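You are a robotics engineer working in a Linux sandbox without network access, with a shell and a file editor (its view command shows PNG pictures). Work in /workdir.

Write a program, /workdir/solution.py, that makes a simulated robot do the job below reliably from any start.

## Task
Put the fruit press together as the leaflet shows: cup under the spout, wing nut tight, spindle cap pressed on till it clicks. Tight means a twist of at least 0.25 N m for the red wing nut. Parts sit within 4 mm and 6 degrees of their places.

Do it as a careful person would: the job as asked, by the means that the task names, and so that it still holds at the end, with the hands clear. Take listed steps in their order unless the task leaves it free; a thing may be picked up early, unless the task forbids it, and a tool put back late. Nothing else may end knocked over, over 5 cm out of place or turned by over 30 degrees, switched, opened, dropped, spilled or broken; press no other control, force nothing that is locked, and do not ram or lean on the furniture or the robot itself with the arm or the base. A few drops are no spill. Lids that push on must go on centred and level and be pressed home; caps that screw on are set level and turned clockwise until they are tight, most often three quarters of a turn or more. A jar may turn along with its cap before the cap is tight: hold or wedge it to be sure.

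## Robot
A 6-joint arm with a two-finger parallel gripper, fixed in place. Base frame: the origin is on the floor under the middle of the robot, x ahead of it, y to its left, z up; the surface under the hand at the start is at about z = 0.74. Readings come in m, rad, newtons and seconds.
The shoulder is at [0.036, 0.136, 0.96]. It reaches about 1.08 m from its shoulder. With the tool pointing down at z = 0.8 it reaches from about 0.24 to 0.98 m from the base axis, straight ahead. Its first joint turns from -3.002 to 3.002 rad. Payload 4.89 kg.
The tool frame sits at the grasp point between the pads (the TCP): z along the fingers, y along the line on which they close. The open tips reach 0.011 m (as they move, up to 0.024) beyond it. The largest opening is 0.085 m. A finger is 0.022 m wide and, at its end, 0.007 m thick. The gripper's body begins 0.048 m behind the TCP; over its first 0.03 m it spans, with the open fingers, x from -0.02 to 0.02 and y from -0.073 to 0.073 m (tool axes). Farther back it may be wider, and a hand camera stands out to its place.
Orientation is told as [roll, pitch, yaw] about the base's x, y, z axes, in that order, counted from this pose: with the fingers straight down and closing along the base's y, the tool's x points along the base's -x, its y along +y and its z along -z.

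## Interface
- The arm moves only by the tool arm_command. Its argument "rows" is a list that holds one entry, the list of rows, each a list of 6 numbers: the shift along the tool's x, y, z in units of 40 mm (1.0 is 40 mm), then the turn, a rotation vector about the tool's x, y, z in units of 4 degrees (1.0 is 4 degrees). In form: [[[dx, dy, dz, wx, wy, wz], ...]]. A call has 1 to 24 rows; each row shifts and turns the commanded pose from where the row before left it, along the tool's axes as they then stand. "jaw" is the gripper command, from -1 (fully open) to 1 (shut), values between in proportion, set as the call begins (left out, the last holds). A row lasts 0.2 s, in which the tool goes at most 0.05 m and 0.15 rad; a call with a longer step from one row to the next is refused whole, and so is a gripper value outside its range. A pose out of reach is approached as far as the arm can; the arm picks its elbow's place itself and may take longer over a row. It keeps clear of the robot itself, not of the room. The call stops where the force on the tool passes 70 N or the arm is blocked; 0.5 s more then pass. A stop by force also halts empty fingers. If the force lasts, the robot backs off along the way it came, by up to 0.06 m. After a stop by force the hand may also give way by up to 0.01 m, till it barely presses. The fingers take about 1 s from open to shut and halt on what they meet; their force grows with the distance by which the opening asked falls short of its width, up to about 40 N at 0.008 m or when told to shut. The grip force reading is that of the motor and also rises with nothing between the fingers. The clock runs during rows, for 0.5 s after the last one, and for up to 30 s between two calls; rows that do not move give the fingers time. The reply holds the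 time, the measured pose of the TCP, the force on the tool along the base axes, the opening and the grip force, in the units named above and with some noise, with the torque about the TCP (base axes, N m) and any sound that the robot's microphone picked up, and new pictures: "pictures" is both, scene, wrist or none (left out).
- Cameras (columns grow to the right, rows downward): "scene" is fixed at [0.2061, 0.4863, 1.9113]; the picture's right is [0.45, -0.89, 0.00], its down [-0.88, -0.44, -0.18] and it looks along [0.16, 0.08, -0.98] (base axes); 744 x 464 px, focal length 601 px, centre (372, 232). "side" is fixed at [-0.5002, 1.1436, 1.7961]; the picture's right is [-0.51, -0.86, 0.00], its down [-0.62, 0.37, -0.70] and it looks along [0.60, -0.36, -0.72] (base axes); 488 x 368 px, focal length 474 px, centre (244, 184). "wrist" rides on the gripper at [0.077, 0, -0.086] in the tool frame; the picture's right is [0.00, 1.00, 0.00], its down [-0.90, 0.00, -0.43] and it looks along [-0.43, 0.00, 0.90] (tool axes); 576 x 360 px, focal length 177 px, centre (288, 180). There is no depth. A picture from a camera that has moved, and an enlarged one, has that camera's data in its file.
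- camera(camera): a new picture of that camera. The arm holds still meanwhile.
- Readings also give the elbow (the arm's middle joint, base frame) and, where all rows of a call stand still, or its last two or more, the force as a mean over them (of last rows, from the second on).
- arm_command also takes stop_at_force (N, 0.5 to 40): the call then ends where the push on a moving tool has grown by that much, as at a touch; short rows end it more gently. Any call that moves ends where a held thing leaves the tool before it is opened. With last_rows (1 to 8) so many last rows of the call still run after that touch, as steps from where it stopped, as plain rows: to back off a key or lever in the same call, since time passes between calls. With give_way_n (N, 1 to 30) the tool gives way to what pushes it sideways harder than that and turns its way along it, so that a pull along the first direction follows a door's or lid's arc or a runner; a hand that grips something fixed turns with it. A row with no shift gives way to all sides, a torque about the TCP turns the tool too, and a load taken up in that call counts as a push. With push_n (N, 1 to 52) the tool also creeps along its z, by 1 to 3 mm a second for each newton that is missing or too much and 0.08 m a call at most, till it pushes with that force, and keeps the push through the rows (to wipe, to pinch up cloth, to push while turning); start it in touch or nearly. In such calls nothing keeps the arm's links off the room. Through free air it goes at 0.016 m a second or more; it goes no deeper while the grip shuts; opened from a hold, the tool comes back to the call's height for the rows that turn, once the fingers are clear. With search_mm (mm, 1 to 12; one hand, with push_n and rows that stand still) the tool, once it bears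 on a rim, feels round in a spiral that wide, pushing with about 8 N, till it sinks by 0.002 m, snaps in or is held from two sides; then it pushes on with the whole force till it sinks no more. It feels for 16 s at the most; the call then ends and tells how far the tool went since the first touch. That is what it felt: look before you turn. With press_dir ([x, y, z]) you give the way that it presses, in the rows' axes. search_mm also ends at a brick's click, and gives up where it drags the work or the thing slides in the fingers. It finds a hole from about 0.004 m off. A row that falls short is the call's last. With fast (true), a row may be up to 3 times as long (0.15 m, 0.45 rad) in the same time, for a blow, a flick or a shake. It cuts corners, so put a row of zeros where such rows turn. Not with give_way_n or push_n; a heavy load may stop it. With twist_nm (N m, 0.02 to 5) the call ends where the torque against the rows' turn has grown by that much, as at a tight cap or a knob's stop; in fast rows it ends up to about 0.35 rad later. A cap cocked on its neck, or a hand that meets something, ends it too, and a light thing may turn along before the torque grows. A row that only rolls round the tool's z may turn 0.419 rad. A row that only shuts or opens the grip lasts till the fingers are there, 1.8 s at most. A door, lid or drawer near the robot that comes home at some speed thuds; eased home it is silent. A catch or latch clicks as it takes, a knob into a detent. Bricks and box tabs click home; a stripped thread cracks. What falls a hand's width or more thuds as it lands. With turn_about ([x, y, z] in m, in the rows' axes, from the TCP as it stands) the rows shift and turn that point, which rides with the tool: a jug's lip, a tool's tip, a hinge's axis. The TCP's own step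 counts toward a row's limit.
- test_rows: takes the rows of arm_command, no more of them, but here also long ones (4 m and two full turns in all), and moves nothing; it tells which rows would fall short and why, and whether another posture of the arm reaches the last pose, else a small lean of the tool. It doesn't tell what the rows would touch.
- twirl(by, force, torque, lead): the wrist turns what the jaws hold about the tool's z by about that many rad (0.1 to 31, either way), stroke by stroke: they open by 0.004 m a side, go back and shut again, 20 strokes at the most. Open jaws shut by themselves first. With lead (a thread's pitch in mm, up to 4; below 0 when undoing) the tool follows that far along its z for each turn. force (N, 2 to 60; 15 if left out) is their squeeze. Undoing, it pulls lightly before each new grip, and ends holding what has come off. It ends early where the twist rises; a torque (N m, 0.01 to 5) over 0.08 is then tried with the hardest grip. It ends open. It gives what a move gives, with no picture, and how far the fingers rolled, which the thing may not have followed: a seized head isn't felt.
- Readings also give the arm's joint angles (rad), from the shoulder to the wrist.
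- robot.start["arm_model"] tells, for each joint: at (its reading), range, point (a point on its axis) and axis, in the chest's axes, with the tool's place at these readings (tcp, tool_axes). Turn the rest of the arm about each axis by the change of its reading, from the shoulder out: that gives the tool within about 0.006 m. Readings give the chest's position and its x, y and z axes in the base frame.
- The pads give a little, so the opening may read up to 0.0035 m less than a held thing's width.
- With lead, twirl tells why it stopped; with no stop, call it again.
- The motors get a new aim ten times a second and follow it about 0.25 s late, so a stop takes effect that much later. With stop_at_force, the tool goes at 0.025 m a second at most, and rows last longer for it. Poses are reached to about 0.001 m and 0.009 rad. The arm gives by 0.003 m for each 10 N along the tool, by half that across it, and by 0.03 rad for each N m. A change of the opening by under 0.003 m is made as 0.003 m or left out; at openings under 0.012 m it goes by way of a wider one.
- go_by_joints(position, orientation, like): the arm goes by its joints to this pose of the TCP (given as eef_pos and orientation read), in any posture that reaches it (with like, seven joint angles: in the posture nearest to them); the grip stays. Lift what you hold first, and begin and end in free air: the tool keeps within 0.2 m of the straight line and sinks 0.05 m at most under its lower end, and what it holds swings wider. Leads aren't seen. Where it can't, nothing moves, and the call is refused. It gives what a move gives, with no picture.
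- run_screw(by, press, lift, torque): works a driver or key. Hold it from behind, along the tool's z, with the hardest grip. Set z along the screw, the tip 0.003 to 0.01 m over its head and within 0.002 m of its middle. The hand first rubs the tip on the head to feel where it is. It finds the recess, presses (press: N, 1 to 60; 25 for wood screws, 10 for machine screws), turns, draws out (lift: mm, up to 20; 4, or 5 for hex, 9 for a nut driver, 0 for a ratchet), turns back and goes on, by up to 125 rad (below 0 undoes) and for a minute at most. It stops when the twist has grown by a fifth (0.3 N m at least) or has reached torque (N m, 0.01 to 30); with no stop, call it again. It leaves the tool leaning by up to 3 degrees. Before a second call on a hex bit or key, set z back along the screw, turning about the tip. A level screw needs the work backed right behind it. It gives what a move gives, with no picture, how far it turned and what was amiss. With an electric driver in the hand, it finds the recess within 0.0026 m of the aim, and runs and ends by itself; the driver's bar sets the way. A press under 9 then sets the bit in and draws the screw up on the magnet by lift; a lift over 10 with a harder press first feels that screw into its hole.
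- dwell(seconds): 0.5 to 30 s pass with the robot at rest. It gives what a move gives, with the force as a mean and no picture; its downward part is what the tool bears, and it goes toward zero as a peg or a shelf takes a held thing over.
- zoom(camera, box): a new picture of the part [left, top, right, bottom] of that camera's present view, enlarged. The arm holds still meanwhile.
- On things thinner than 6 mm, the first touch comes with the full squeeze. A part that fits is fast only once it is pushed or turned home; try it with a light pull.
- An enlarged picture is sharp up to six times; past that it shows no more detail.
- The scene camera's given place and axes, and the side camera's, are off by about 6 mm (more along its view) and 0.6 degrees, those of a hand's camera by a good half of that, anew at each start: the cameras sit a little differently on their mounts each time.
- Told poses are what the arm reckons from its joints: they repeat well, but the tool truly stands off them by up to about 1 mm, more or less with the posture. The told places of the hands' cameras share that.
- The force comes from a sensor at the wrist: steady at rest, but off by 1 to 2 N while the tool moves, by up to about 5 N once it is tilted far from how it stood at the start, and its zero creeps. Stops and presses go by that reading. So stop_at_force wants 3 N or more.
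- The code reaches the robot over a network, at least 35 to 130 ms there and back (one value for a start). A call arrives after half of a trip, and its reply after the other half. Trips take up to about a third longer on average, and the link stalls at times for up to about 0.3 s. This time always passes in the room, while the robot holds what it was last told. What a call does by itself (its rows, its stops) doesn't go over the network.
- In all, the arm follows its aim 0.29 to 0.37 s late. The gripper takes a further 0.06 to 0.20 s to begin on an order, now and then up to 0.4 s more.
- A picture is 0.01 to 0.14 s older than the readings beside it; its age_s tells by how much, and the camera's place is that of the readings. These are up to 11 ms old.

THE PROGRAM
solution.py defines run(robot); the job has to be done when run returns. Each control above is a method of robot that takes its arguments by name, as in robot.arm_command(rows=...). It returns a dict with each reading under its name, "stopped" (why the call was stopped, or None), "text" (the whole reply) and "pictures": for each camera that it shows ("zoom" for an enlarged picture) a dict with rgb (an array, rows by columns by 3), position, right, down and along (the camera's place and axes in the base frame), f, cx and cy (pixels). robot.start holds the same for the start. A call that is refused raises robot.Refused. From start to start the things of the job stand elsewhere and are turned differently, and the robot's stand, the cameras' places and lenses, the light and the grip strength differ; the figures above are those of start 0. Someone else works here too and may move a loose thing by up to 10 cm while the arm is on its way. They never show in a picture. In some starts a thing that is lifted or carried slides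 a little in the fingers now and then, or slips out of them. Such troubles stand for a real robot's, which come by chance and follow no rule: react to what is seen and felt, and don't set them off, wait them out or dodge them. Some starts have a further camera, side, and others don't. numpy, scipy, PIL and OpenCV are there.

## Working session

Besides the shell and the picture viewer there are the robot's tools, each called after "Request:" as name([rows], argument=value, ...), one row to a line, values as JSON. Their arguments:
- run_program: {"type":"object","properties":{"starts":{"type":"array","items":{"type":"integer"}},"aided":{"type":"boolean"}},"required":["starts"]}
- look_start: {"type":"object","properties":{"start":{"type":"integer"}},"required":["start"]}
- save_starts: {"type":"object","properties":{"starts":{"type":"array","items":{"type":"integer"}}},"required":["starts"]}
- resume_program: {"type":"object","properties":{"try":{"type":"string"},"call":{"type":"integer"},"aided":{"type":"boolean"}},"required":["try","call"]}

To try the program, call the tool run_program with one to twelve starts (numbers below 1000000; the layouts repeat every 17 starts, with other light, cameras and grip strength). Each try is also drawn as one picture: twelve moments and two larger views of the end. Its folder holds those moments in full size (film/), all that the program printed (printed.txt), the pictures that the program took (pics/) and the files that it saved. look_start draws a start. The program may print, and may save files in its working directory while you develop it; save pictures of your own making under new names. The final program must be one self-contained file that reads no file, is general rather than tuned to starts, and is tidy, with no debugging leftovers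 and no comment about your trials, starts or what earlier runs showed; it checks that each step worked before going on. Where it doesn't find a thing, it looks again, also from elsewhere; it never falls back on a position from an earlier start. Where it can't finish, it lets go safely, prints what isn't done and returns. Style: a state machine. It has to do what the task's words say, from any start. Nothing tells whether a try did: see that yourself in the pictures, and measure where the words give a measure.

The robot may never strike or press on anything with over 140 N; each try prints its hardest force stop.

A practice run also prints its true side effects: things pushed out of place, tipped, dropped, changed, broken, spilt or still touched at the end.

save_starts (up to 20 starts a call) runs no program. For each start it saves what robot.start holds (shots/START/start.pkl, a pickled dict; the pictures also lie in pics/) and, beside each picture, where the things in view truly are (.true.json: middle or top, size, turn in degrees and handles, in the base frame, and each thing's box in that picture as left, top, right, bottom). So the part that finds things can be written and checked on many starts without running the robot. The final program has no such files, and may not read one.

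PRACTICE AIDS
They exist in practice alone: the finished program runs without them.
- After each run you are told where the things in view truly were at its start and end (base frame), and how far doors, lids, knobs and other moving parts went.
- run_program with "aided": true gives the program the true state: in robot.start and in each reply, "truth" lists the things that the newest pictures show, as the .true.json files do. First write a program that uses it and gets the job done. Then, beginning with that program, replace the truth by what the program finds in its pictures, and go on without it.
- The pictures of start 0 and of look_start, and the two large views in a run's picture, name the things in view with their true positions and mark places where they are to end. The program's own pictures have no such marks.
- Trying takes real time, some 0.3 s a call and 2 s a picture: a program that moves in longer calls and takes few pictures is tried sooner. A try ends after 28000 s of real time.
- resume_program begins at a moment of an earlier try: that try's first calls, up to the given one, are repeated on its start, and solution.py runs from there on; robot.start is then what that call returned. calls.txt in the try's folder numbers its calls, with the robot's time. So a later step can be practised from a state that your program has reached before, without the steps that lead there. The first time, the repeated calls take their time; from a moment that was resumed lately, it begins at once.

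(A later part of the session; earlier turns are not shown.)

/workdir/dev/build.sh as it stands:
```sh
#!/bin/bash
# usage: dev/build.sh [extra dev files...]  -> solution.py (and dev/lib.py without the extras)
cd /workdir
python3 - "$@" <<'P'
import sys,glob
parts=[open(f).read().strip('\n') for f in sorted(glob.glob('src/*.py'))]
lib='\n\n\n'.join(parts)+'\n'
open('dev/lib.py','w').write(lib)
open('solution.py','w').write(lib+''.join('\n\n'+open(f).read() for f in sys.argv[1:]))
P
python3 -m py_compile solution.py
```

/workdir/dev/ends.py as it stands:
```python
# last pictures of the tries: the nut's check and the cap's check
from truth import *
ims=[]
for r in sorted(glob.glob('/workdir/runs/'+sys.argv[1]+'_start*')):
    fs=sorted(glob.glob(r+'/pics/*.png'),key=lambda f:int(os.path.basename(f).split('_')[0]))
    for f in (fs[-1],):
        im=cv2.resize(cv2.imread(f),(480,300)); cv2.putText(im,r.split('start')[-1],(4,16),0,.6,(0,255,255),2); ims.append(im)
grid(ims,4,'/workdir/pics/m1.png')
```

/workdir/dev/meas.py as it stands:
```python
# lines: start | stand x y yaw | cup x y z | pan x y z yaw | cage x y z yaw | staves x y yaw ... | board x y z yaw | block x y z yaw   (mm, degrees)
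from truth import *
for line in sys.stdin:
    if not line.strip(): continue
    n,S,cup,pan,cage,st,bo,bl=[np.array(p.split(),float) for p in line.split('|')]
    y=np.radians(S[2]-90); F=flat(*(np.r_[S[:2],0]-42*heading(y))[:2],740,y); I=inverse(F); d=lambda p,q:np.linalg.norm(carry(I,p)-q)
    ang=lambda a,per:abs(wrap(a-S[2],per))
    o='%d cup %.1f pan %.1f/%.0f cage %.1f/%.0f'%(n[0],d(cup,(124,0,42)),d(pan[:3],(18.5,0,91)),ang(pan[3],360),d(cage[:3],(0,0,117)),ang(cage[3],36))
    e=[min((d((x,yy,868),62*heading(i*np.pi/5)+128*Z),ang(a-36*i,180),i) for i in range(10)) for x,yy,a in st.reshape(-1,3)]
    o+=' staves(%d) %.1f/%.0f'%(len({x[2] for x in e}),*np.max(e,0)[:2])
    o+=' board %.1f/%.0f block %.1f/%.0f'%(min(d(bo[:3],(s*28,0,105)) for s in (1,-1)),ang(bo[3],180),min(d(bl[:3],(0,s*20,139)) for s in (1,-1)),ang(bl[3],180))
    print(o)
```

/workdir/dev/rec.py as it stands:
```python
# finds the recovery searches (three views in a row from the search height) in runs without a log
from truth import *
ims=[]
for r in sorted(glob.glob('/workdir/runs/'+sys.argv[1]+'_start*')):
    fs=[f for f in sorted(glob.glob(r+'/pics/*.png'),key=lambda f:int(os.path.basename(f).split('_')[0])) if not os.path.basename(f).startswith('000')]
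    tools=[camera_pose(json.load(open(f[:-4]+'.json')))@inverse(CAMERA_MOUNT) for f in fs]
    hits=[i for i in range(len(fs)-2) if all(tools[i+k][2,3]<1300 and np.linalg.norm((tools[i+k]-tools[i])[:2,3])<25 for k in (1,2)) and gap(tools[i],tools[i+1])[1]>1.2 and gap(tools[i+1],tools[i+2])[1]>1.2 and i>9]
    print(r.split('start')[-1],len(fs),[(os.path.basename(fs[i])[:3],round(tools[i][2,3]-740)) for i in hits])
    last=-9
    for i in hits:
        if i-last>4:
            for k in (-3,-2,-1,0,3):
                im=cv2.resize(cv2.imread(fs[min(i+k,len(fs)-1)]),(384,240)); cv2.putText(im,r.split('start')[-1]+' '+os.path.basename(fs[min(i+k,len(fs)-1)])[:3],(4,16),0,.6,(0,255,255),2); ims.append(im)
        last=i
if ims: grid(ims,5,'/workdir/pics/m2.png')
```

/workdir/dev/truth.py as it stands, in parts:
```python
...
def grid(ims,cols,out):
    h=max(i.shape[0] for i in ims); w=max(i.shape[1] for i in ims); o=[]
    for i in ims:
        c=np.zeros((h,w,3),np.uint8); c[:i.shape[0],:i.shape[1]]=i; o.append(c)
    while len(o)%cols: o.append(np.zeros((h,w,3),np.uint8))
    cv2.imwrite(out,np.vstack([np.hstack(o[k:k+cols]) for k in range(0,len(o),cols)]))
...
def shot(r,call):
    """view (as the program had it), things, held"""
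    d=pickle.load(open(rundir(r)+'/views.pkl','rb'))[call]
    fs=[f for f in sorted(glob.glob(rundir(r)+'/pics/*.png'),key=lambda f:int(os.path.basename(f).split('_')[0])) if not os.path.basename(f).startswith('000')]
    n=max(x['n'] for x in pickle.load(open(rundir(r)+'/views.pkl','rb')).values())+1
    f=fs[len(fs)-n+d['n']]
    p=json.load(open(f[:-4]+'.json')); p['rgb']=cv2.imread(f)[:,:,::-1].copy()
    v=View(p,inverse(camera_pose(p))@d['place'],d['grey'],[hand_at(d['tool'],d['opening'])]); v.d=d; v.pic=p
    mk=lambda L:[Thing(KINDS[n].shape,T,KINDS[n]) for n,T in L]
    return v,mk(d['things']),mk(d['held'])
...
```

```bash
cd /workdir; dev/build.sh; md5sum solution.py; for s in 173 174; do echo == $s; f=$(ls -d runs/*_start$s | tail -1)/log.txt; grep -E -B2 -A1 'left the tool|thud' $f | cut -c1-190; grep -E 'twist_nm|snap|click' $f | tail -4 | cut -c1-230; done
```

```text
04d1ab3a84fb575ca217a1393dc857e3  solution.py
== 173
   #451 t850.9 jaw=0.47 z31.8 F [-0.2, 0.5, 0.5] M [-0.05, 0.03, 0.0] w29.5/42N 
plate GRASP #448-452 cpu0.0
   #453 t854.4 z248.7 F [0.5, 0.1, -0.3] M [-0.02, 0.07, -0.02] w22.5/0N heard: thud stopped in row 5: the held thing left the tool; the commanded pose is now the measured one STOP
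plate CARRY #452-453 cpu0.0
   #600 t1231.2 push_n=5.00 twist_nm=0.15 z209.5 F [4.3, 5.7, 3.1] M [0.22, -0.16, 0.04] w31.2/43N 
   #608 t1253.3 push_n=5.00 twist_nm=0.15 z210.0 F [0.8, 0.3, 0.1] M [0.25, -0.13, -0.2] w31.2/42N stopped in row 12: the torque grew by the amount asked; the commanded pose is now the measured one STOP
   #609 t1259.3 twist_nm=0.65 z209.9 F [0.4, 0.3, 0.5] M [0.17, -0.13, -0.08] w31.5/43N stopped in row 14: the torque grew by the amount asked; the commanded pose is now the measured one STOP
   #636 t1312.4 push_n=25.00 z240.5 F [-2.1, -2.8, 25.6] M [-0.05, 0.12, 0.0] w0.0/33N heard: snap 
== 174
   #582 t1245.2 push_n=5.00 twist_nm=0.15 z209.6 F [-0.8, 0.2, -0.2] M [0.13, -0.05, -0.27] w31.7/19N stopped in row 7: the torque grew by the amount asked; the commanded pose is now the measured one STOP
   #583 t1251.2 twist_nm=0.72 z209.5 F [2.1, 2.6, -0.3] M [0.21, -0.01, 0.28] w31.7/19N 
   #584 t1252.9 twist_nm=0.17 z209.4 F [-1.3, 1.0, -1.0] M [0.01, -0.04, -0.01] w32.0/20N stopped in row 5: the torque grew by the amount asked; the commanded pose is now the measured one STOP
   #611 t1305.5 push_n=25.00 z240.4 F [-3.3, -3.1, 26.2] M [-0.13, 0.05, 0.01] w0.0/14N heard: snap 
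```

```bash
cd /workdir; cmp solution.py /tmp/cand_052.py && echo same
```

```text
same
```

Request:
run_program(starts=[175,176,177,178,179,180])

```text
start 175: the program ran to its end; ended at 1330 s after 635 calls; force stops 0; side effects: none; picture: runs/054_start175/film.png
truly, at the start (base frame, m): press stand middle [0.44, 0.716, 0.845], turned 146.0 degrees; blue juice cup middle [0.623, 0.341, 0.766], turned -85.0 degrees; white juice pan middle [0.34, 0.971, 0.751], turned -126.0 degrees; hoop cage middle [0.17, 0.84, 0.773], turned 74.0 degrees; stave middle [0.679, 0.595, 0.792], turned -45.0 degrees; stave middle [0.711, 0.563, 0.792], turned -45.0 degrees; stave middle [0.743, 0.531, 0.792], turned -45.0 degrees; stave middle [0.775, 0.5, 0.792], turned -45.0 degrees; stave middle [0.807, 0.468, 0.792], turned -45.0 degrees; stave middle [0.713, 0.629, 0.792], turned -45.0 degrees; stave middle [0.745, 0.597, 0.792], turned -45.0 degrees; stave middle [0.777, 0.565, 0.792], turned -45.0 degrees; stave middle [0.809, 0.533, 0.792], turned -45.0 degrees; stave middle [0.841, 0.502, 0.792], turned -45.0 degrees; half-round pressing board middle [0.858, 0.356, 0.761], turned 27.0 degrees; pressing block middle [0.877, 0.607, 0.759], turned -121.0 degrees
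truly, at the end (base frame, m): press stand middle [0.44, 0.716, 0.845], turned 146.0 degrees; blue juice cup middle [0.485, 0.783, 0.782], turned -59.0 degrees; white juice pan middle [0.427, 0.697, 0.831], turned 146.0 degrees; hoop cage middle [0.417, 0.681, 0.857], turned 38.0 degrees; stave middle [0.451, 0.733, 0.868], turned -34.0 degrees; stave middle [0.415, 0.744, 0.868], turned 2.0 degrees; stave middle [0.475, 0.703, 0.868], turned 110.0 degrees; stave middle [0.379, 0.73, 0.868], turned 38.0 degrees; stave middle [0.477, 0.665, 0.868], turned 74.0 degrees; stave middle [0.357, 0.699, 0.868], turned 74.0 degrees; stave middle [0.455, 0.633, 0.868], turned 38.0 degrees; stave middle [0.359, 0.66, 0.868], turned 110.0 degrees; stave middle [0.419, 0.62, 0.868], turned 2.0 degrees; stave middle [0.383, 0.63, 0.868], turned -34.0 degrees; half-round pressing board middle [0.401, 0.656, 0.845], turned 146.0 degrees; pressing block middle [0.433, 0.67, 0.879], turned -34.0 degrees
The press is put together.

start 176: the program ran to its end; ended at 1307 s after 657 calls; force stops 0; side effects: none; picture: runs/054_start176/film.png
truly, at the start (base frame, m): press stand middle [0.476, 0.637, 0.845], turned 37.0 degrees; blue juice cup middle [0.397, 0.392, 0.766], turned -179.0 degrees; white juice pan middle [0.149, 0.958, 0.751], turned -165.0 degrees; hoop cage middle [0.053, 0.752, 0.773], turned -138.0 degrees; stave middle [0.561, 0.465, 0.792], turned -41.0 degrees; stave middle [0.595, 0.435, 0.792], turned -41.0 degrees; stave middle [0.629, 0.406, 0.792], turned -41.0 degrees; stave middle [0.662, 0.376, 0.792], turned -41.0 degrees; stave middle [0.696, 0.346, 0.792], turned -41.0 degrees; stave middle [0.593, 0.501, 0.792],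 turned -41.0 degrees; stave middle [0.627, 0.471, 0.792], turned -41.0 degrees; stave middle [0.66, 0.442, 0.792], turned -41.0 degrees; stave middle [0.694, 0.412, 0.792], turned -41.0 degrees; stave middle [0.728, 0.382, 0.792], turned -41.0 degrees; half-round pressing board middle [0.72, 0.487, 0.761], turned 128.0 degrees; pressing block middle [0.809, 0.339, 0.759], turned -56.0 degrees
truly, at the end (base frame, m): press stand middle [0.476, 0.637, 0.845], turned 37.0 degrees; blue juice cup middle [0.526, 0.571, 0.782], turned -83.0 degrees; white juice pan middle [0.462, 0.656, 0.831], turned 37.0 degrees; hoop cage middle [0.451, 0.671, 0.857], turned -143.0 degrees; stave middle [0.486, 0.722, 0.868], turned -35.0 degrees; stave middle [0.45, 0.733, 0.868], turned 1.0 degrees; stave middle [0.509, 0.692, 0.868], turned 109.0 degrees; stave middle [0.413, 0.721, 0.868], turned 37.0 degrees; stave middle [0.51, 0.653, 0.868], turned 73.0 degrees; stave middle [0.391, 0.689, 0.868], turned 73.0 degrees; stave middle [0.488, 0.622, 0.868], turned 37.0 degrees; stave middle [0.392, 0.651, 0.868], turned 109.0 degrees; stave middle [0.452, 0.609, 0.868], turned 1.0 degrees; stave middle [0.416, 0.62, 0.868], turned -35.0 degrees; half-round pressing board middle [0.433, 0.695, 0.845], turned 37.0 degrees; pressing block middle [0.436, 0.659, 0.879], turned 36.0 degrees
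The press is put together.

start 177: the program ran to its end; ended at 1365 s after 658 calls; force stops 0; side effects: none; picture: runs/054_start177/film.png
truly, at the start (base frame, m): press stand middle [0.412, 0.598, 0.845], turned 47.0 degrees; blue juice cup middle [0.468, 0.38, 0.766], turned 11.0 degrees; white juice pan middle [0.267, 0.949, 0.751], turned -154.0 degrees; hoop cage middle [0.137, 0.731, 0.773], turned -40.0 degrees; stave middle [0.68, 0.474, 0.792], turned -45.0 degrees; stave middle [0.712, 0.442, 0.792], turned -45.0 degrees; stave middle [0.744, 0.411, 0.792], turned -45.0 degrees; stave middle [0.776, 0.379, 0.792], turned -45.0 degrees; stave middle [0.808, 0.347, 0.792], turned -45.0 degrees; stave middle [0.714, 0.508, 0.792], turned -45.0 degrees; stave middle [0.746, 0.476, 0.792], turned -45.0 degrees; stave middle [0.778, 0.445, 0.792], turned -45.0 degrees; stave middle [0.81, 0.413, 0.792], turned -45.0 degrees; stave middle [0.842, 0.381, 0.792], turned -45.0 degrees; half-round pressing board middle [0.854, 0.493, 0.761], turned 109.0 degrees; pressing block middle [0.691, 0.127, 0.759], turned 36.0 degrees
truly, at the end (base frame, m): press stand middle [0.413, 0.598, 0.845], turned 47.0 degrees; blue juice cup middle [0.472, 0.542, 0.782], turned -62.0 degrees; white juice pan middle [0.395, 0.615, 0.831], turned 47.0 degrees; hoop cage middle [0.383, 0.628, 0.857], turned 10.0 degrees; stave middle [0.41, 0.683, 0.868], turned -26.0 degrees; stave middle [0.437, 0.657, 0.868], turned 118.0 degrees; stave middle [0.372, 0.689, 0.868], turned 10.0 degrees; stave middle [0.444, 0.619, 0.868], turned 82.0 degrees; stave middle [0.338, 0.671, 0.868], turned 46.0 degrees; stave middle [0.427, 0.584, 0.868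], turned 46.0 degrees; stave middle [0.322, 0.636, 0.868], turned 82.0 degrees; stave middle [0.393, 0.567, 0.868], turned 10.0 degrees; stave middle [0.328, 0.598, 0.868], turned 118.0 degrees; stave middle [0.356, 0.572, 0.868], turned -26.0 degrees; half-round pressing board middle [0.361, 0.648, 0.845], turned 47.0 degrees; pressing block middle [0.396, 0.643, 0.879], turned -133.0 degrees
The press is put together.

start 178: the program ran to its end; ended at 1438 s after 720 calls; force stops 0; side effects: none; picture: runs/054_start178/film.png
truly, at the start (base frame, m): press stand middle [0.432, 0.704, 0.845], turned -49.0 degrees; blue juice cup middle [0.436, 0.455, 0.766], turned -169.0 degrees; white juice pan middle [0.104, 0.958, 0.751], turned -22.0 degrees; hoop cage middle [0.178, 0.713, 0.773], turned -44.0 degrees; stave middle [0.565, 0.653, 0.792], turned -65.0 degrees; stave middle [0.584, 0.612, 0.792], turned -65.0 degrees; stave middle [0.602, 0.571, 0.792], turned -65.0 degrees; stave middle [0.621, 0.53, 0.792], turned -65.0 degrees; stave middle [0.64, 0.489, 0.792], turned -65.0 degrees; stave middle [0.609, 0.673, 0.792], turned -65.0 degrees; stave middle [0.627, 0.632, 0.792], turned -65.0 degrees; stave middle [0.646, 0.591, 0.792], turned -65.0 degrees; stave middle [0.665, 0.55, 0.792], turned -65.0 degrees; stave middle [0.683, 0.509, 0.792], turned -65.0 degrees; half-round pressing board middle [0.519, 0.506, 0.761], turned -49.0 degrees; pressing block middle [0.779, 0.286, 0.759], turned -171.0 degrees
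truly, at the end (base frame, m): press stand middle [0.402, 0.676, 0.845], turned -50.0 degrees; blue juice cup middle [0.339, 0.623, 0.782], turned -159.0 degrees; white juice pan middle [0.42, 0.692, 0.831], turned -50.0 degrees; hoop cage middle [0.434, 0.703, 0.857], turned -51.0 degrees; stave middle [0.373, 0.7, 0.868], turned -87.0 degrees; stave middle [0.496, 0.707, 0.868], turned -87.0 degrees; stave middle [0.412, 0.761, 0.868], turned -159.0 degrees; stave middle [0.483, 0.743, 0.868], turned -51.0 degrees; stave middle [0.45, 0.764, 0.868], turned 165.0 degrees; stave middle [0.419, 0.644, 0.868], turned 165.0 degrees; stave middle [0.386, 0.664, 0.868], turned -51.0 degrees; stave middle [0.457, 0.646, 0.868], turned -159.0 degrees; stave middle [0.487, 0.67, 0.868], turned -123.0 degrees; stave middle [0.382, 0.737, 0.868], turned -123.0 degrees; half-round pressing board middle [0.412, 0.684, 0.845], turned 129.0 degrees; pressing block middle [0.449, 0.688, 0.879], turned 130.0 degrees
The press is put together.

start 179: the program ran to its end; ended at 1305 s after 606 calls; force stops 0; side effects: none; picture: runs/054_start179/film.png
truly, at the start (base frame, m): press stand middle [0.394, 0.651, 0.845], turned -139.0 degrees; blue juice cup middle [0.373, 0.407, 0.766], turned -9.0 degrees; white juice pan middle [0.174, 0.887, 0.751], turned -139.0 degrees; hoop cage middle [0.127, 0.67, 0.773], turned 47.0 degrees; stave middle [0.564, 0.493, 0.792], turned -45.0 degrees; stave middle [0.596, 0.461, 0.792], turned -45.0 degrees; stave middle [0.627, 0.429, 0.792], turned -45.0 degrees; stave middle [0.659, 0.397, 0.792], turned -45.0 degrees; stave middle [0.69, 0.365, 0.792], turned -45.0 degrees; stave middle [0.598, 0.527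, 0.792], turned -45.0 degrees; stave middle [0.63, 0.494, 0.792], turned -45.0 degrees; stave middle [0.661, 0.462, 0.792], turned -45.0 degrees; stave middle [0.693, 0.43, 0.792], turned -45.0 degrees; stave middle [0.725, 0.398, 0.792], turned -45.0 degrees; half-round pressing board middle [0.741, 0.514, 0.761], turned -127.0 degrees; pressing block middle [0.714, 0.256, 0.759], turned 4.0 degrees
truly, at the end (base frame, m): press stand middle [0.394, 0.651, 0.845], turned -139.0 degrees; blue juice cup middle [0.339, 0.712, 0.782], turned 92.0 degrees; white juice pan middle [0.409, 0.634, 0.831], turned -139.0 degrees; hoop cage middle [0.422, 0.62, 0.857], turned 41.0 degrees; stave middle [0.453, 0.673, 0.868], turned -31.0 degrees; stave middle [0.416, 0.682, 0.868], turned 5.0 degrees; stave middle [0.478, 0.644, 0.868], turned 113.0 degrees; stave middle [0.381, 0.667, 0.868], turned 41.0 degrees; stave middle [0.482, 0.606, 0.868], turned 77.0 degrees; stave middle [0.361, 0.634, 0.868], turned 77.0 degrees; stave middle [0.462, 0.573, 0.868], turned 41.0 degrees; stave middle [0.364, 0.596, 0.868], turned 113.0 degrees; stave middle [0.427, 0.558, 0.868], turned 5.0 degrees; stave middle [0.39, 0.567, 0.868], turned -31.0 degrees; half-round pressing board middle [0.439, 0.598, 0.845], turned -139.0 degrees; pressing block middle [0.406, 0.607, 0.879], turned 41.0 degrees
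The press is put together.

start 180: the program ran to its end; ended at 1356 s after 670 calls; force stops 0; side effects: none; picture: runs/054_start180/film.png
truly, at the start (base frame, m): press stand middle [0.416, 0.694, 0.845], turned 123.0 degrees; blue juice cup middle [0.352, 0.443, 0.766], turned 99.0 degrees; white juice pan middle [0.258, 0.949, 0.751], turned -141.0 degrees; hoop cage middle [0.093, 0.803, 0.773], turned -145.0 degrees; stave middle [0.555, 0.596, 0.792], turned -37.0 degrees; stave middle [0.591, 0.569, 0.792], turned -37.0 degrees; stave middle [0.627, 0.542, 0.792], turned -37.0 degrees; stave middle [0.663, 0.515, 0.792], turned -37.0 degrees; stave middle [0.7, 0.488, 0.792], turned -37.0 degrees; stave middle [0.584, 0.634, 0.792], turned -37.0 degrees; stave middle [0.62, 0.607, 0.792], turned -37.0 degrees; stave middle [0.656, 0.581, 0.792], turned -37.0 degrees; stave middle [0.692, 0.554, 0.792], turned -37.0 degrees; stave middle [0.728, 0.527, 0.792], turned -37.0 degrees; half-round pressing board middle [0.574, 0.469, 0.761], turned -51.0 degrees; pressing block middle [0.651, 0.276, 0.759], turned -174.0 degrees
truly, at the end (base frame, m): press stand middle [0.416, 0.694, 0.845], turned 123.0 degrees; blue juice cup middle [0.484, 0.738, 0.782], turned 102.0 degrees; white juice pan middle [0.395, 0.681, 0.831], turned 123.0 degrees; hoop cage middle [0.38, 0.67, 0.857], turned -165.0 degrees; stave middle [0.402, 0.728, 0.868], turned -21.0 degrees; stave middle [0.432, 0.704, 0.868], turned 123.0 degrees; stave middle [0.364, 0.73, 0.868], turned 15.0 degrees; stave middle [0.442, 0.667, 0.868], turned 87.0 degrees; stave middle [0.332, 0.709, 0.868], turned 51.0 degrees; stave middle [0.428, 0.631,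 0.868], turned 51.0 degrees; stave middle [0.318, 0.674, 0.868], turned 87.0 degrees; stave middle [0.396, 0.61, 0.868], turned 15.0 degrees; stave middle [0.328, 0.636, 0.868], turned 123.0 degrees; stave middle [0.358, 0.613, 0.868], turned -21.0 degrees; half-round pressing board middle [0.404, 0.686, 0.845], turned -57.0 degrees; pressing block middle [0.368, 0.686, 0.879], turned 123.0 degrees
The press is put together.
```

```bash
cd /workdir; cmp solution.py /tmp/cand_052.py && echo same; cd dev; python3 meas.py <<'E'
175|440 716 146|485 783 782|427 697 831 146|417 681 857 38|451 733 -34 415 744 2 475 703 110 379 730 38 477 665 74 357 699 74 455 633 38 359 660 110 419 620 2 383 630 -34|401 656 845 146|433 670 879 -34
176|476 637 37|526 571 782|462 656 831 37|451 671 857 -143|486 722 -35 450 733 1 509 692 109 413 721 37 510 653 73 391 689 73 488 622 37 392 651 109 452 609 1 416 620 -35|433 695 845 37|436 659 879 36
177|413 598 47|472 542 782|395 615 831 47|383 628 857 10|410 683 -26 437 657 118 372 689 10 444 619 82 338 671 46 427 584 46 322 636 82 393 567 10 328 598 118 356 572 -26|361 648 845 47|396 643 879 -133
178|402 676 -50|339 623 782|420 692 831 -50|434 703 857 -51|373 700 -87 496 707 -87 412 761 -159 483 743 -51 450 764 165 419 644 165 386 664 -51 457 646 -159 487 670 -123 382 737 -123|412 684 845 129|449 688 879 130
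179|394 651 -139|339 712 782|409 634 831 -139|422 620 857 41|453 673 -31 416 682 5 478 644 113 381 667 41 482 606 77 361 634 77 462 573 41 364 596 113 427 558 5 390 567 -31|439 598 845 -139|406 607 879 41
180|416 694 123|484 738 782|395 681 831 123|380 670 857 -165|402 728 -21 432 704 123 364 730 15 442 667 87 332 709 51 428 631 51 318 674 87 396 610 15 328 636 123 358 613 -21|404 686 845 -57|368 686 879 123
E
python3 ends.py 054; python3 rec.py 054
```

```text
same
175 cup 1.3 pan 0.5/0 cage 0.5/0 staves(10) 1.3/0 board 2.0/0 block 0.1/0
176 cup 0.8 pan 0.3/0 cage 0.5/0 staves(10) 1.3/0 board 2.3/0 block 1.3/1
177 cup 1.0 pan 1.3/0 cage 1.5/1 staves(10) 2.3/1 board 2.4/0 block 1.7/0
178 cup 0.3 pan 0.9/0 cage 0.2/1 staves(10) 1.5/1 board 1.2/1 block 2.0/0
179 cup 1.5 pan 0.8/0 cage 0.8/0 staves(10) 1.0/0 board 0.9/0 block 0.9/0
180 cup 1.0 pan 1.3/0 cage 1.4/0 staves(10) 1.6/0 board 0.5/0 block 2.7/0
175 165 []
176 162 []
177 170 [('100', 280), ('109', 151)]
178 181 [('133', 280), ('142', 150)]
179 156 []
180 178 [('403', 83), ('411', 280), ('419', 149), ('421', 150), ('536', 280), ('544', 150), ('546', 151)]
```

View /workdir/pics/m1.png

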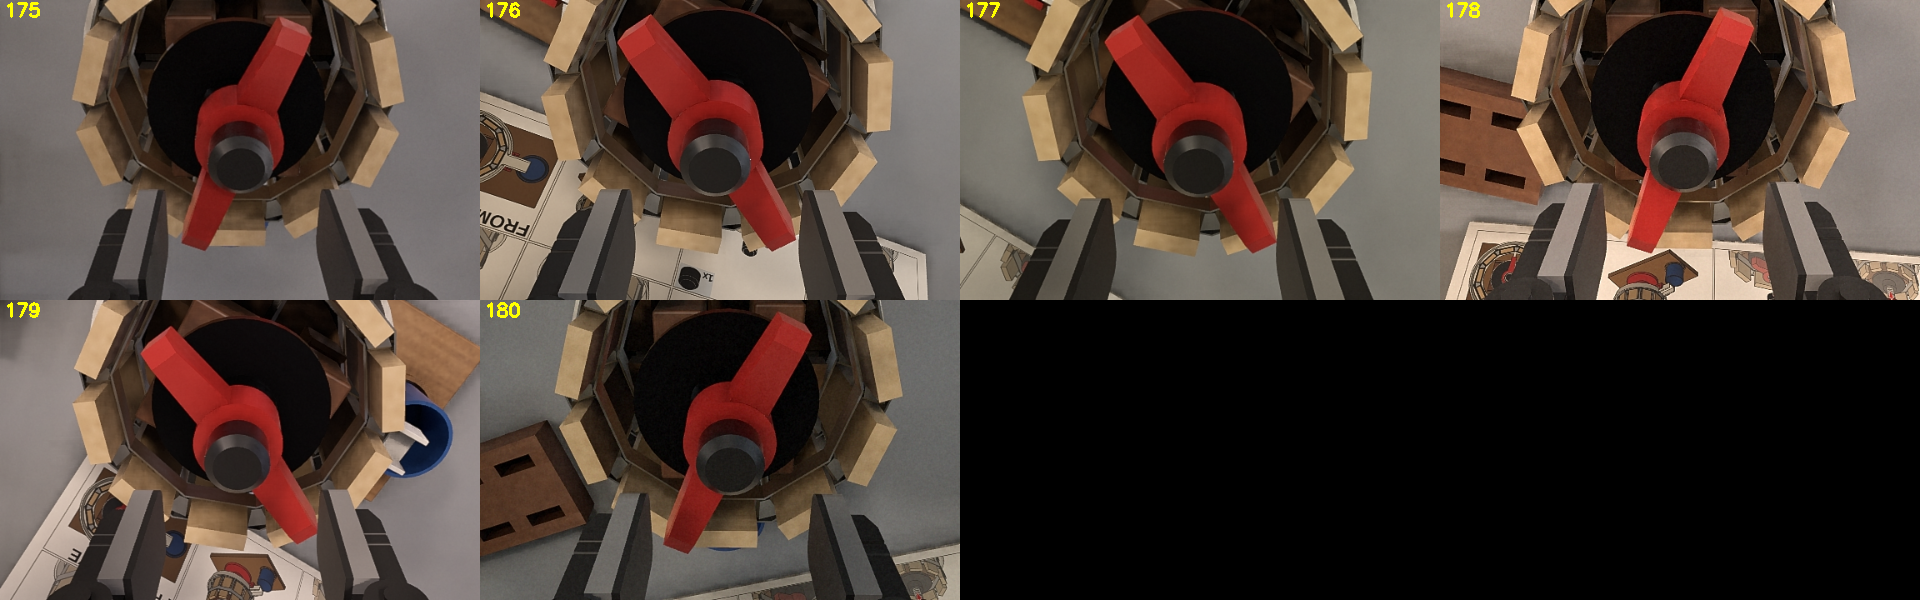

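View /workdir/pics/m2.png

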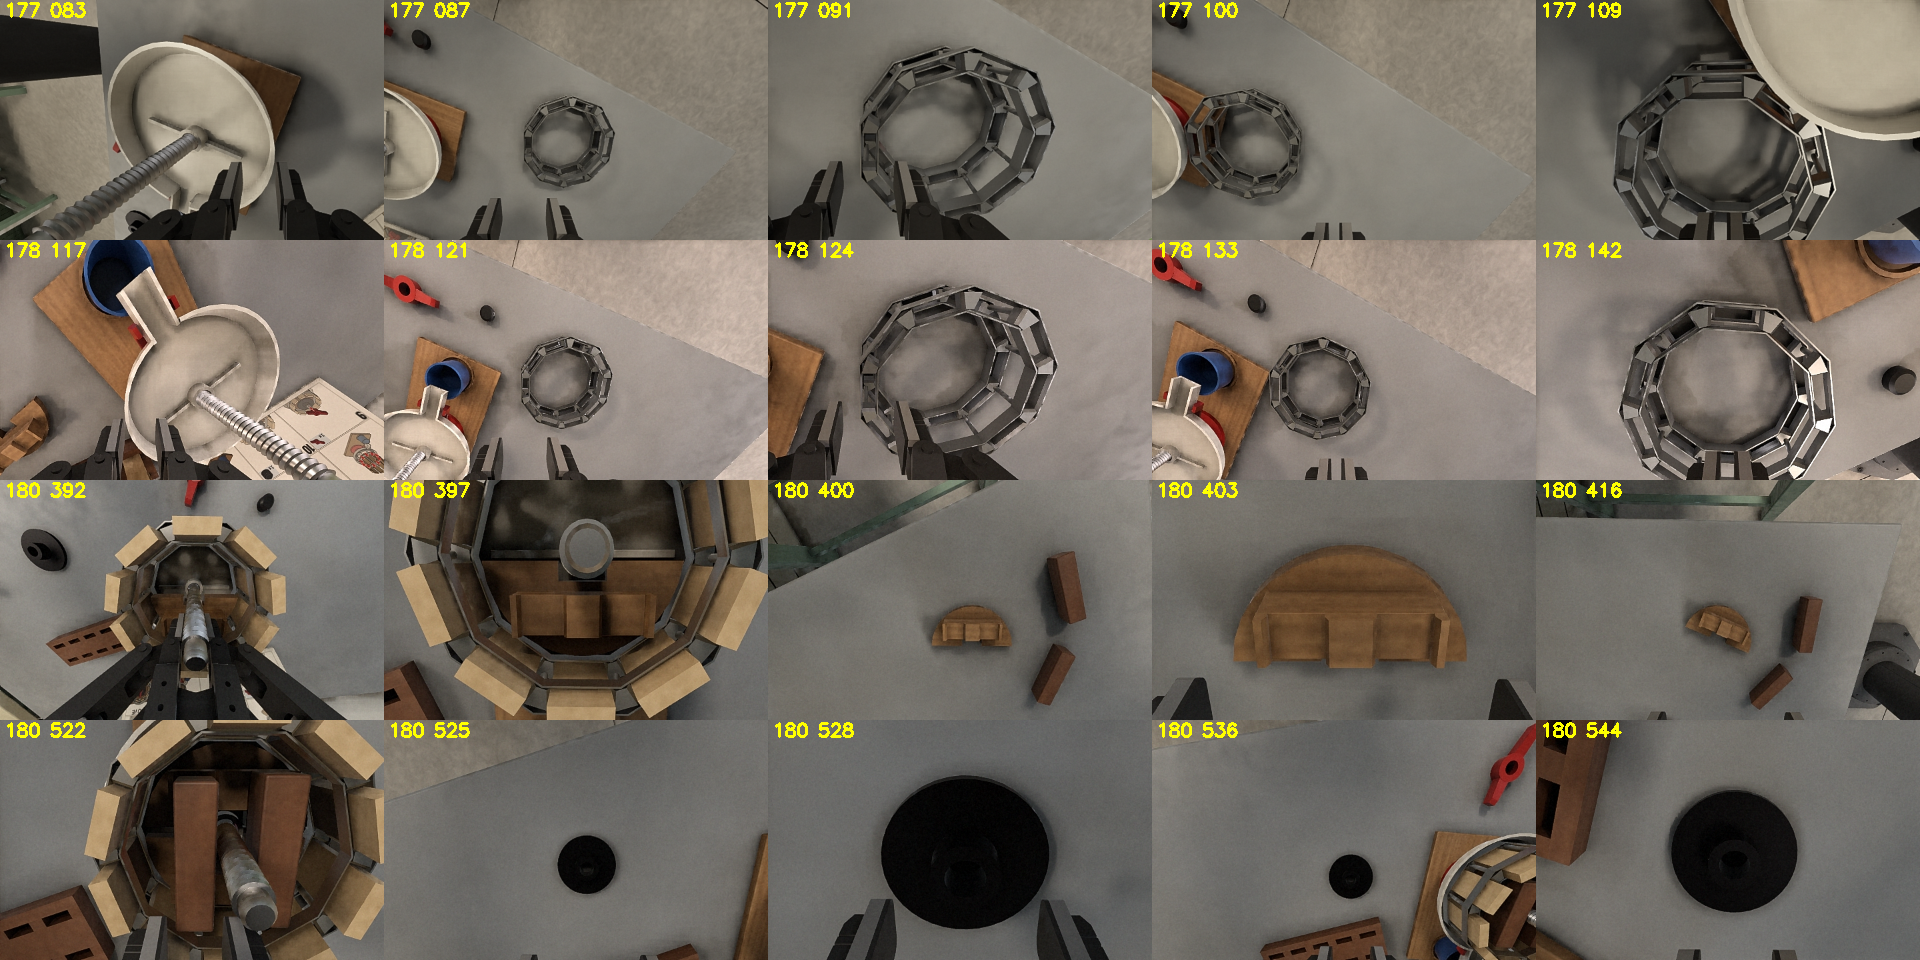

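Request:
run_program(starts=[181,182,183])

```text
start 181: the program ran to its end; ended at 1205 s after 619 calls; force stops 0; side effects: none; picture: runs/055_start181/film.png
truly, at the start (base frame, m): press stand middle [0.388, 0.61, 0.845], turned -63.0 degrees; blue juice cup middle [0.16, 0.571, 0.766], turned 111.0 degrees; white juice pan middle [0.191, 0.953, 0.751], turned 105.0 degrees; hoop cage middle [0.089, 0.719, 0.773], turned 126.0 degrees; stave middle [0.58, 0.557, 0.792], turned -56.0 degrees; stave middle [0.604, 0.519, 0.792], turned -56.0 degrees; stave middle [0.629, 0.482, 0.792], turned -56.0 degrees; stave middle [0.654, 0.444, 0.792], turned -56.0 degrees; stave middle [0.679, 0.407, 0.792], turned -56.0 degrees; stave middle [0.62, 0.584, 0.792], turned -56.0 degrees; stave middle [0.644, 0.546, 0.792], turned -56.0 degrees; stave middle [0.669, 0.509, 0.792], turned -56.0 degrees; stave middle [0.694, 0.471, 0.792], turned -56.0 degrees; stave middle [0.719, 0.434, 0.792], turned -56.0 degrees; half-round pressing board middle [0.506, 0.424, 0.761], turned 129.0 degrees; pressing block middle [0.633, 0.078, 0.759], turned -156.0 degrees
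truly, at the end (base frame, m): press stand middle [0.388, 0.61, 0.845], turned -63.0 degrees; blue juice cup middle [0.315, 0.572, 0.782], turned 78.0 degrees; white juice pan middle [0.41, 0.621, 0.831], turned -63.0 degrees; hoop cage middle [0.428, 0.63, 0.857], turned 117.0 degrees; stave middle [0.384, 0.675, 0.868], turned -135.0 degrees; stave middle [0.488, 0.62, 0.868], turned -99.0 degrees; stave middle [0.418, 0.692, 0.868], turned 9.0 degrees; stave middle [0.482, 0.658, 0.868], turned 117.0 degrees; stave middle [0.456, 0.685, 0.868], turned -27.0 degrees; stave middle [0.399, 0.575, 0.868], turned 153.0 degrees; stave middle [0.372, 0.602, 0.868], turned -63.0 degrees; stave middle [0.437, 0.569, 0.868], turned 9.0 degrees; stave middle [0.366, 0.641, 0.868], turned 81.0 degrees; stave middle [0.471, 0.586, 0.868], turned 45.0 degrees; half-round pressing board middle [0.401, 0.617, 0.845], turned 116.0 degrees; pressing block middle [0.435, 0.612, 0.879], turned -63.0 degrees
The press is put together.

start 182: the program ran to its end; ended at 1296 s after 644 calls; force stops 0; side effects: none; picture: runs/055_start182/film.png
truly, at the start (base frame, m): press stand middle [0.481, 0.623, 0.845], turned 79.0 degrees; blue juice cup middle [0.417, 0.396, 0.766], turned -78.0 degrees; white juice pan middle [0.247, 0.935, 0.751], turned 54.0 degrees; hoop cage middle [0.13, 0.769, 0.773], turned -42.0 degrees; stave middle [0.649, 0.491, 0.792], turned -44.0 degrees; stave middle [0.681, 0.459, 0.792], turned -44.0 degrees; stave middle [0.714, 0.428, 0.792], turned -44.0 degrees; stave middle [0.746, 0.397, 0.792], turned -44.0 degrees; stave middle [0.779, 0.366, 0.792], turned -44.0 degrees; stave middle [0.682, 0.525, 0.792],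 turned -44.0 degrees; stave middle [0.714, 0.494, 0.792], turned -44.0 degrees; stave middle [0.747, 0.463, 0.792], turned -44.0 degrees; stave middle [0.779, 0.432, 0.792], turned -44.0 degrees; stave middle [0.812, 0.401, 0.792], turned -44.0 degrees; half-round pressing board middle [0.882, 0.489, 0.761], turned 148.0 degrees; pressing block middle [0.681, 0.235, 0.759], turned -71.0 degrees
truly, at the end (base frame, m): press stand middle [0.481, 0.623, 0.845], turned 79.0 degrees; blue juice cup middle [0.561, 0.608, 0.782], turned -119.0 degrees; white juice pan middle [0.458, 0.628, 0.831], turned 79.0 degrees; hoop cage middle [0.441, 0.632, 0.857], turned -65.0 degrees; stave middle [0.471, 0.686, 0.868], turned -29.0 degrees; stave middle [0.497, 0.658, 0.868], turned 115.0 degrees; stave middle [0.433, 0.693, 0.868], turned 7.0 degrees; stave middle [0.502, 0.62, 0.868], turned 79.0 degrees; stave middle [0.399, 0.677, 0.868], turned 43.0 degrees; stave middle [0.484, 0.586, 0.868], turned 43.0 degrees; stave middle [0.38, 0.643, 0.868], turned 79.0 degrees; stave middle [0.449, 0.57, 0.868], turned 7.0 degrees; stave middle [0.385, 0.605, 0.868], turned 115.0 degrees; stave middle [0.411, 0.577, 0.868], turned -29.0 degrees; half-round pressing board middle [0.413, 0.638, 0.845], turned 79.0 degrees; pressing block middle [0.445, 0.652, 0.879], turned -102.0 degrees
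The press is put together.

start 183: the program ran to its end; ended at 1267 s after 620 calls; force stops 0; side effects: none; picture: runs/055_start183/film.png
truly, at the start (base frame, m): press stand middle [0.451, 0.661, 0.845], turned 136.0 degrees; blue juice cup middle [0.403, 0.381, 0.766], turned 125.0 degrees; white juice pan middle [0.258, 0.93, 0.751], turned 54.0 degrees; hoop cage middle [0.165, 0.649, 0.773], turned -6.0 degrees; stave middle [0.656, 0.469, 0.792], turned -46.0 degrees; stave middle [0.687, 0.436, 0.792], turned -46.0 degrees; stave middle [0.718, 0.404, 0.792], turned -46.0 degrees; stave middle [0.749, 0.371, 0.792], turned -46.0 degrees; stave middle [0.78, 0.338, 0.792], turned -46.0 degrees; stave middle [0.691, 0.502, 0.792], turned -46.0 degrees; stave middle [0.722, 0.469, 0.792], turned -46.0 degrees; stave middle [0.753, 0.437, 0.792], turned -46.0 degrees; stave middle [0.784, 0.404, 0.792], turned -46.0 degrees; stave middle [0.815, 0.371, 0.792], turned -46.0 degrees; half-round pressing board middle [0.686, 0.221, 0.761], turned -143.0 degrees; pressing block middle [0.751, 0.148, 0.759], turned -29.0 degrees
truly, at the end (base frame, m): press stand middle [0.451, 0.661, 0.845], turned 136.0 degrees; blue juice cup middle [0.507, 0.72, 0.782], turned 140.0 degrees; white juice pan middle [0.434, 0.644, 0.831], turned 136.0 degrees; hoop cage middle [0.421, 0.63, 0.857], turned -7.0 degrees; stave middle [0.463, 0.676, 0.868], turned 137.0 degrees; stave middle [0.429, 0.692, 0.868], turned -7.0 degrees; stave middle [0.482, 0.642, 0.868], turned 101.0 degrees; stave middle [0.391, 0.685, 0.868], turned 29.0 degrees; stave middle [0.477, 0.604, 0.868], turned 65.0 degrees; stave middle [0.365, 0.657, 0.868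], turned 65.0 degrees; stave middle [0.451, 0.576, 0.868], turned 29.0 degrees; stave middle [0.36, 0.619, 0.868], turned 101.0 degrees; stave middle [0.413, 0.569, 0.868], turned -7.0 degrees; stave middle [0.378, 0.585, 0.868], turned 137.0 degrees; half-round pressing board middle [0.441, 0.651, 0.845], turned -44.0 degrees; pressing block middle [0.435, 0.615, 0.879], turned -43.0 degrees
The press is put together.
```

```bash
cd /workdir; cmp solution.py /tmp/cand_052.py && echo same; grep -nE 'open\(|pickle|json|truth|DEV|imread|imwrite|sleep|TODO' solution.py; grep -n 'print(' solution.py; grep -nE '^(import|from) ' solution.py; wc -l solution.py; cd dev; python3 - <<'E'
from truth import *
r='/workdir/runs/052_start174'
fs=[f for f in sorted(glob.glob(r+'/pics/*.png'),key=lambda f:int(os.path.basename(f).split('_')[0])) if 505<int(os.path.basename(f).split('_')[0])<600]
ims=[]
for f in fs:
    im=cv2.resize(cv2.imread(f),(272,170)); cv2.putText(im,os.path.basename(f)[:3],(4,16),0,.6,(0,255,255),2); ims.append(im)
grid(ims,7,'/workdir/pics/m3.png')
E
```

```text
same
1397:                print(f'Giving up: {reason}.')
2035:        print(f'Not fitted: {", ".join(undone)}.' if undone else 'The press is put together.')
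2:import contextlib
3:import copy
4:import functools
5:import itertools
6:from collections import Counter, namedtuple
7:from typing import NamedTuple
9:import cv2
10:import numpy as np
11:from scipy.spatial import ConvexHull
12:from scipy.spatial.distance import cdist
13:from scipy.spatial.transform import Rotation
2039 solution.py
```

View /workdir/pics/m3.png

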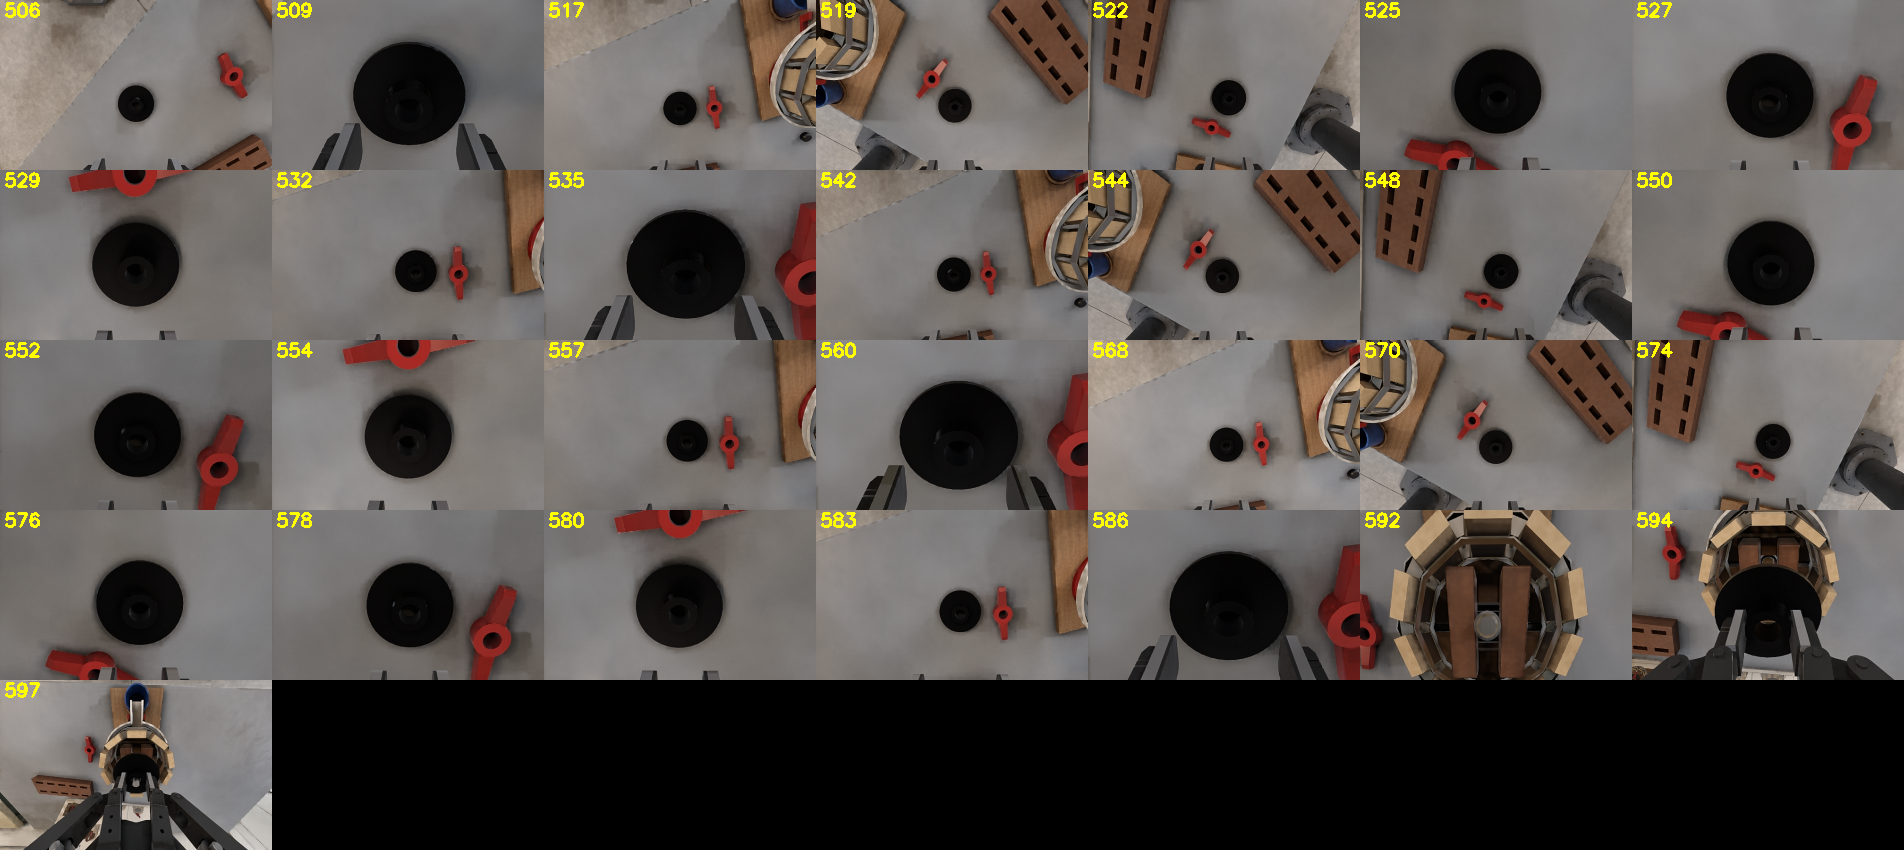

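```bash
cd /workdir; cmp solution.py /tmp/cand_052.py && cmp solution.py runs/055_start183/solution.py && echo same; cd dev; python3 meas.py <<'E'
181|388 610 -63|315 572 782|410 621 831 -63|428 630 857 117|384 675 -135 488 620 -99 418 692 9 482 658 117 456 685 -27 399 575 153 372 602 -63 437 569 9 366 641 81 471 586 45|401 617 845 116|435 612 879 -63
182|481 623 79|561 608 782|458 628 831 79|441 632 857 -65|471 686 -29 497 658 115 433 693 7 502 620 79 399 677 43 484 586 43 380 643 79 449 570 7 385 605 115 411 577 -29|413 638 845 79|445 652 879 -102
183|451 661 136|507 720 782|434 644 831 136|421 630 857 -7|463 676 137 429 692 -7 482 642 101 391 685 29 477 604 65 365 657 65 451 576 29 360 619 101 413 569 -7 378 585 137|441 651 845 -44|435 615 879 -43
E
python3 ends.py 055; python3 rec.py 055
```

```text
same
181 cup 0.8 pan 1.1/0 cage 2.7/0 staves(10) 3.2/0 board 0.8/1 block 0.9/0
182 cup 0.8 pan 0.5/0 cage 1.6/0 staves(10) 2.0/0 board 1.8/0 block 2.0/1
183 cup 1.0 pan 0.7/0 cage 1.1/1 staves(10) 2.0/1 board 0.3/0 block 2.2/1
181 156 []
182 167 []
183 160 []
```

View /workdir/pics/m1.png

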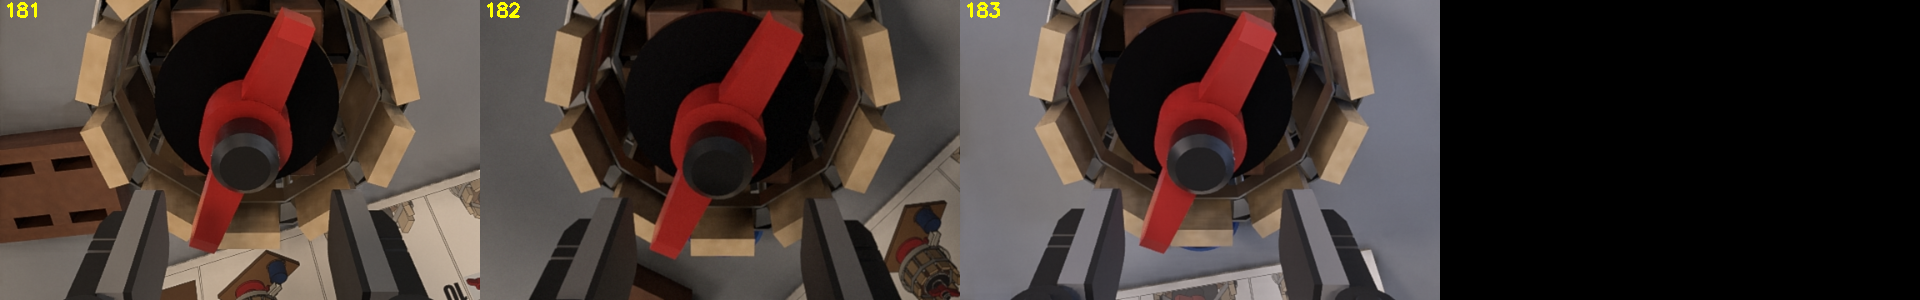

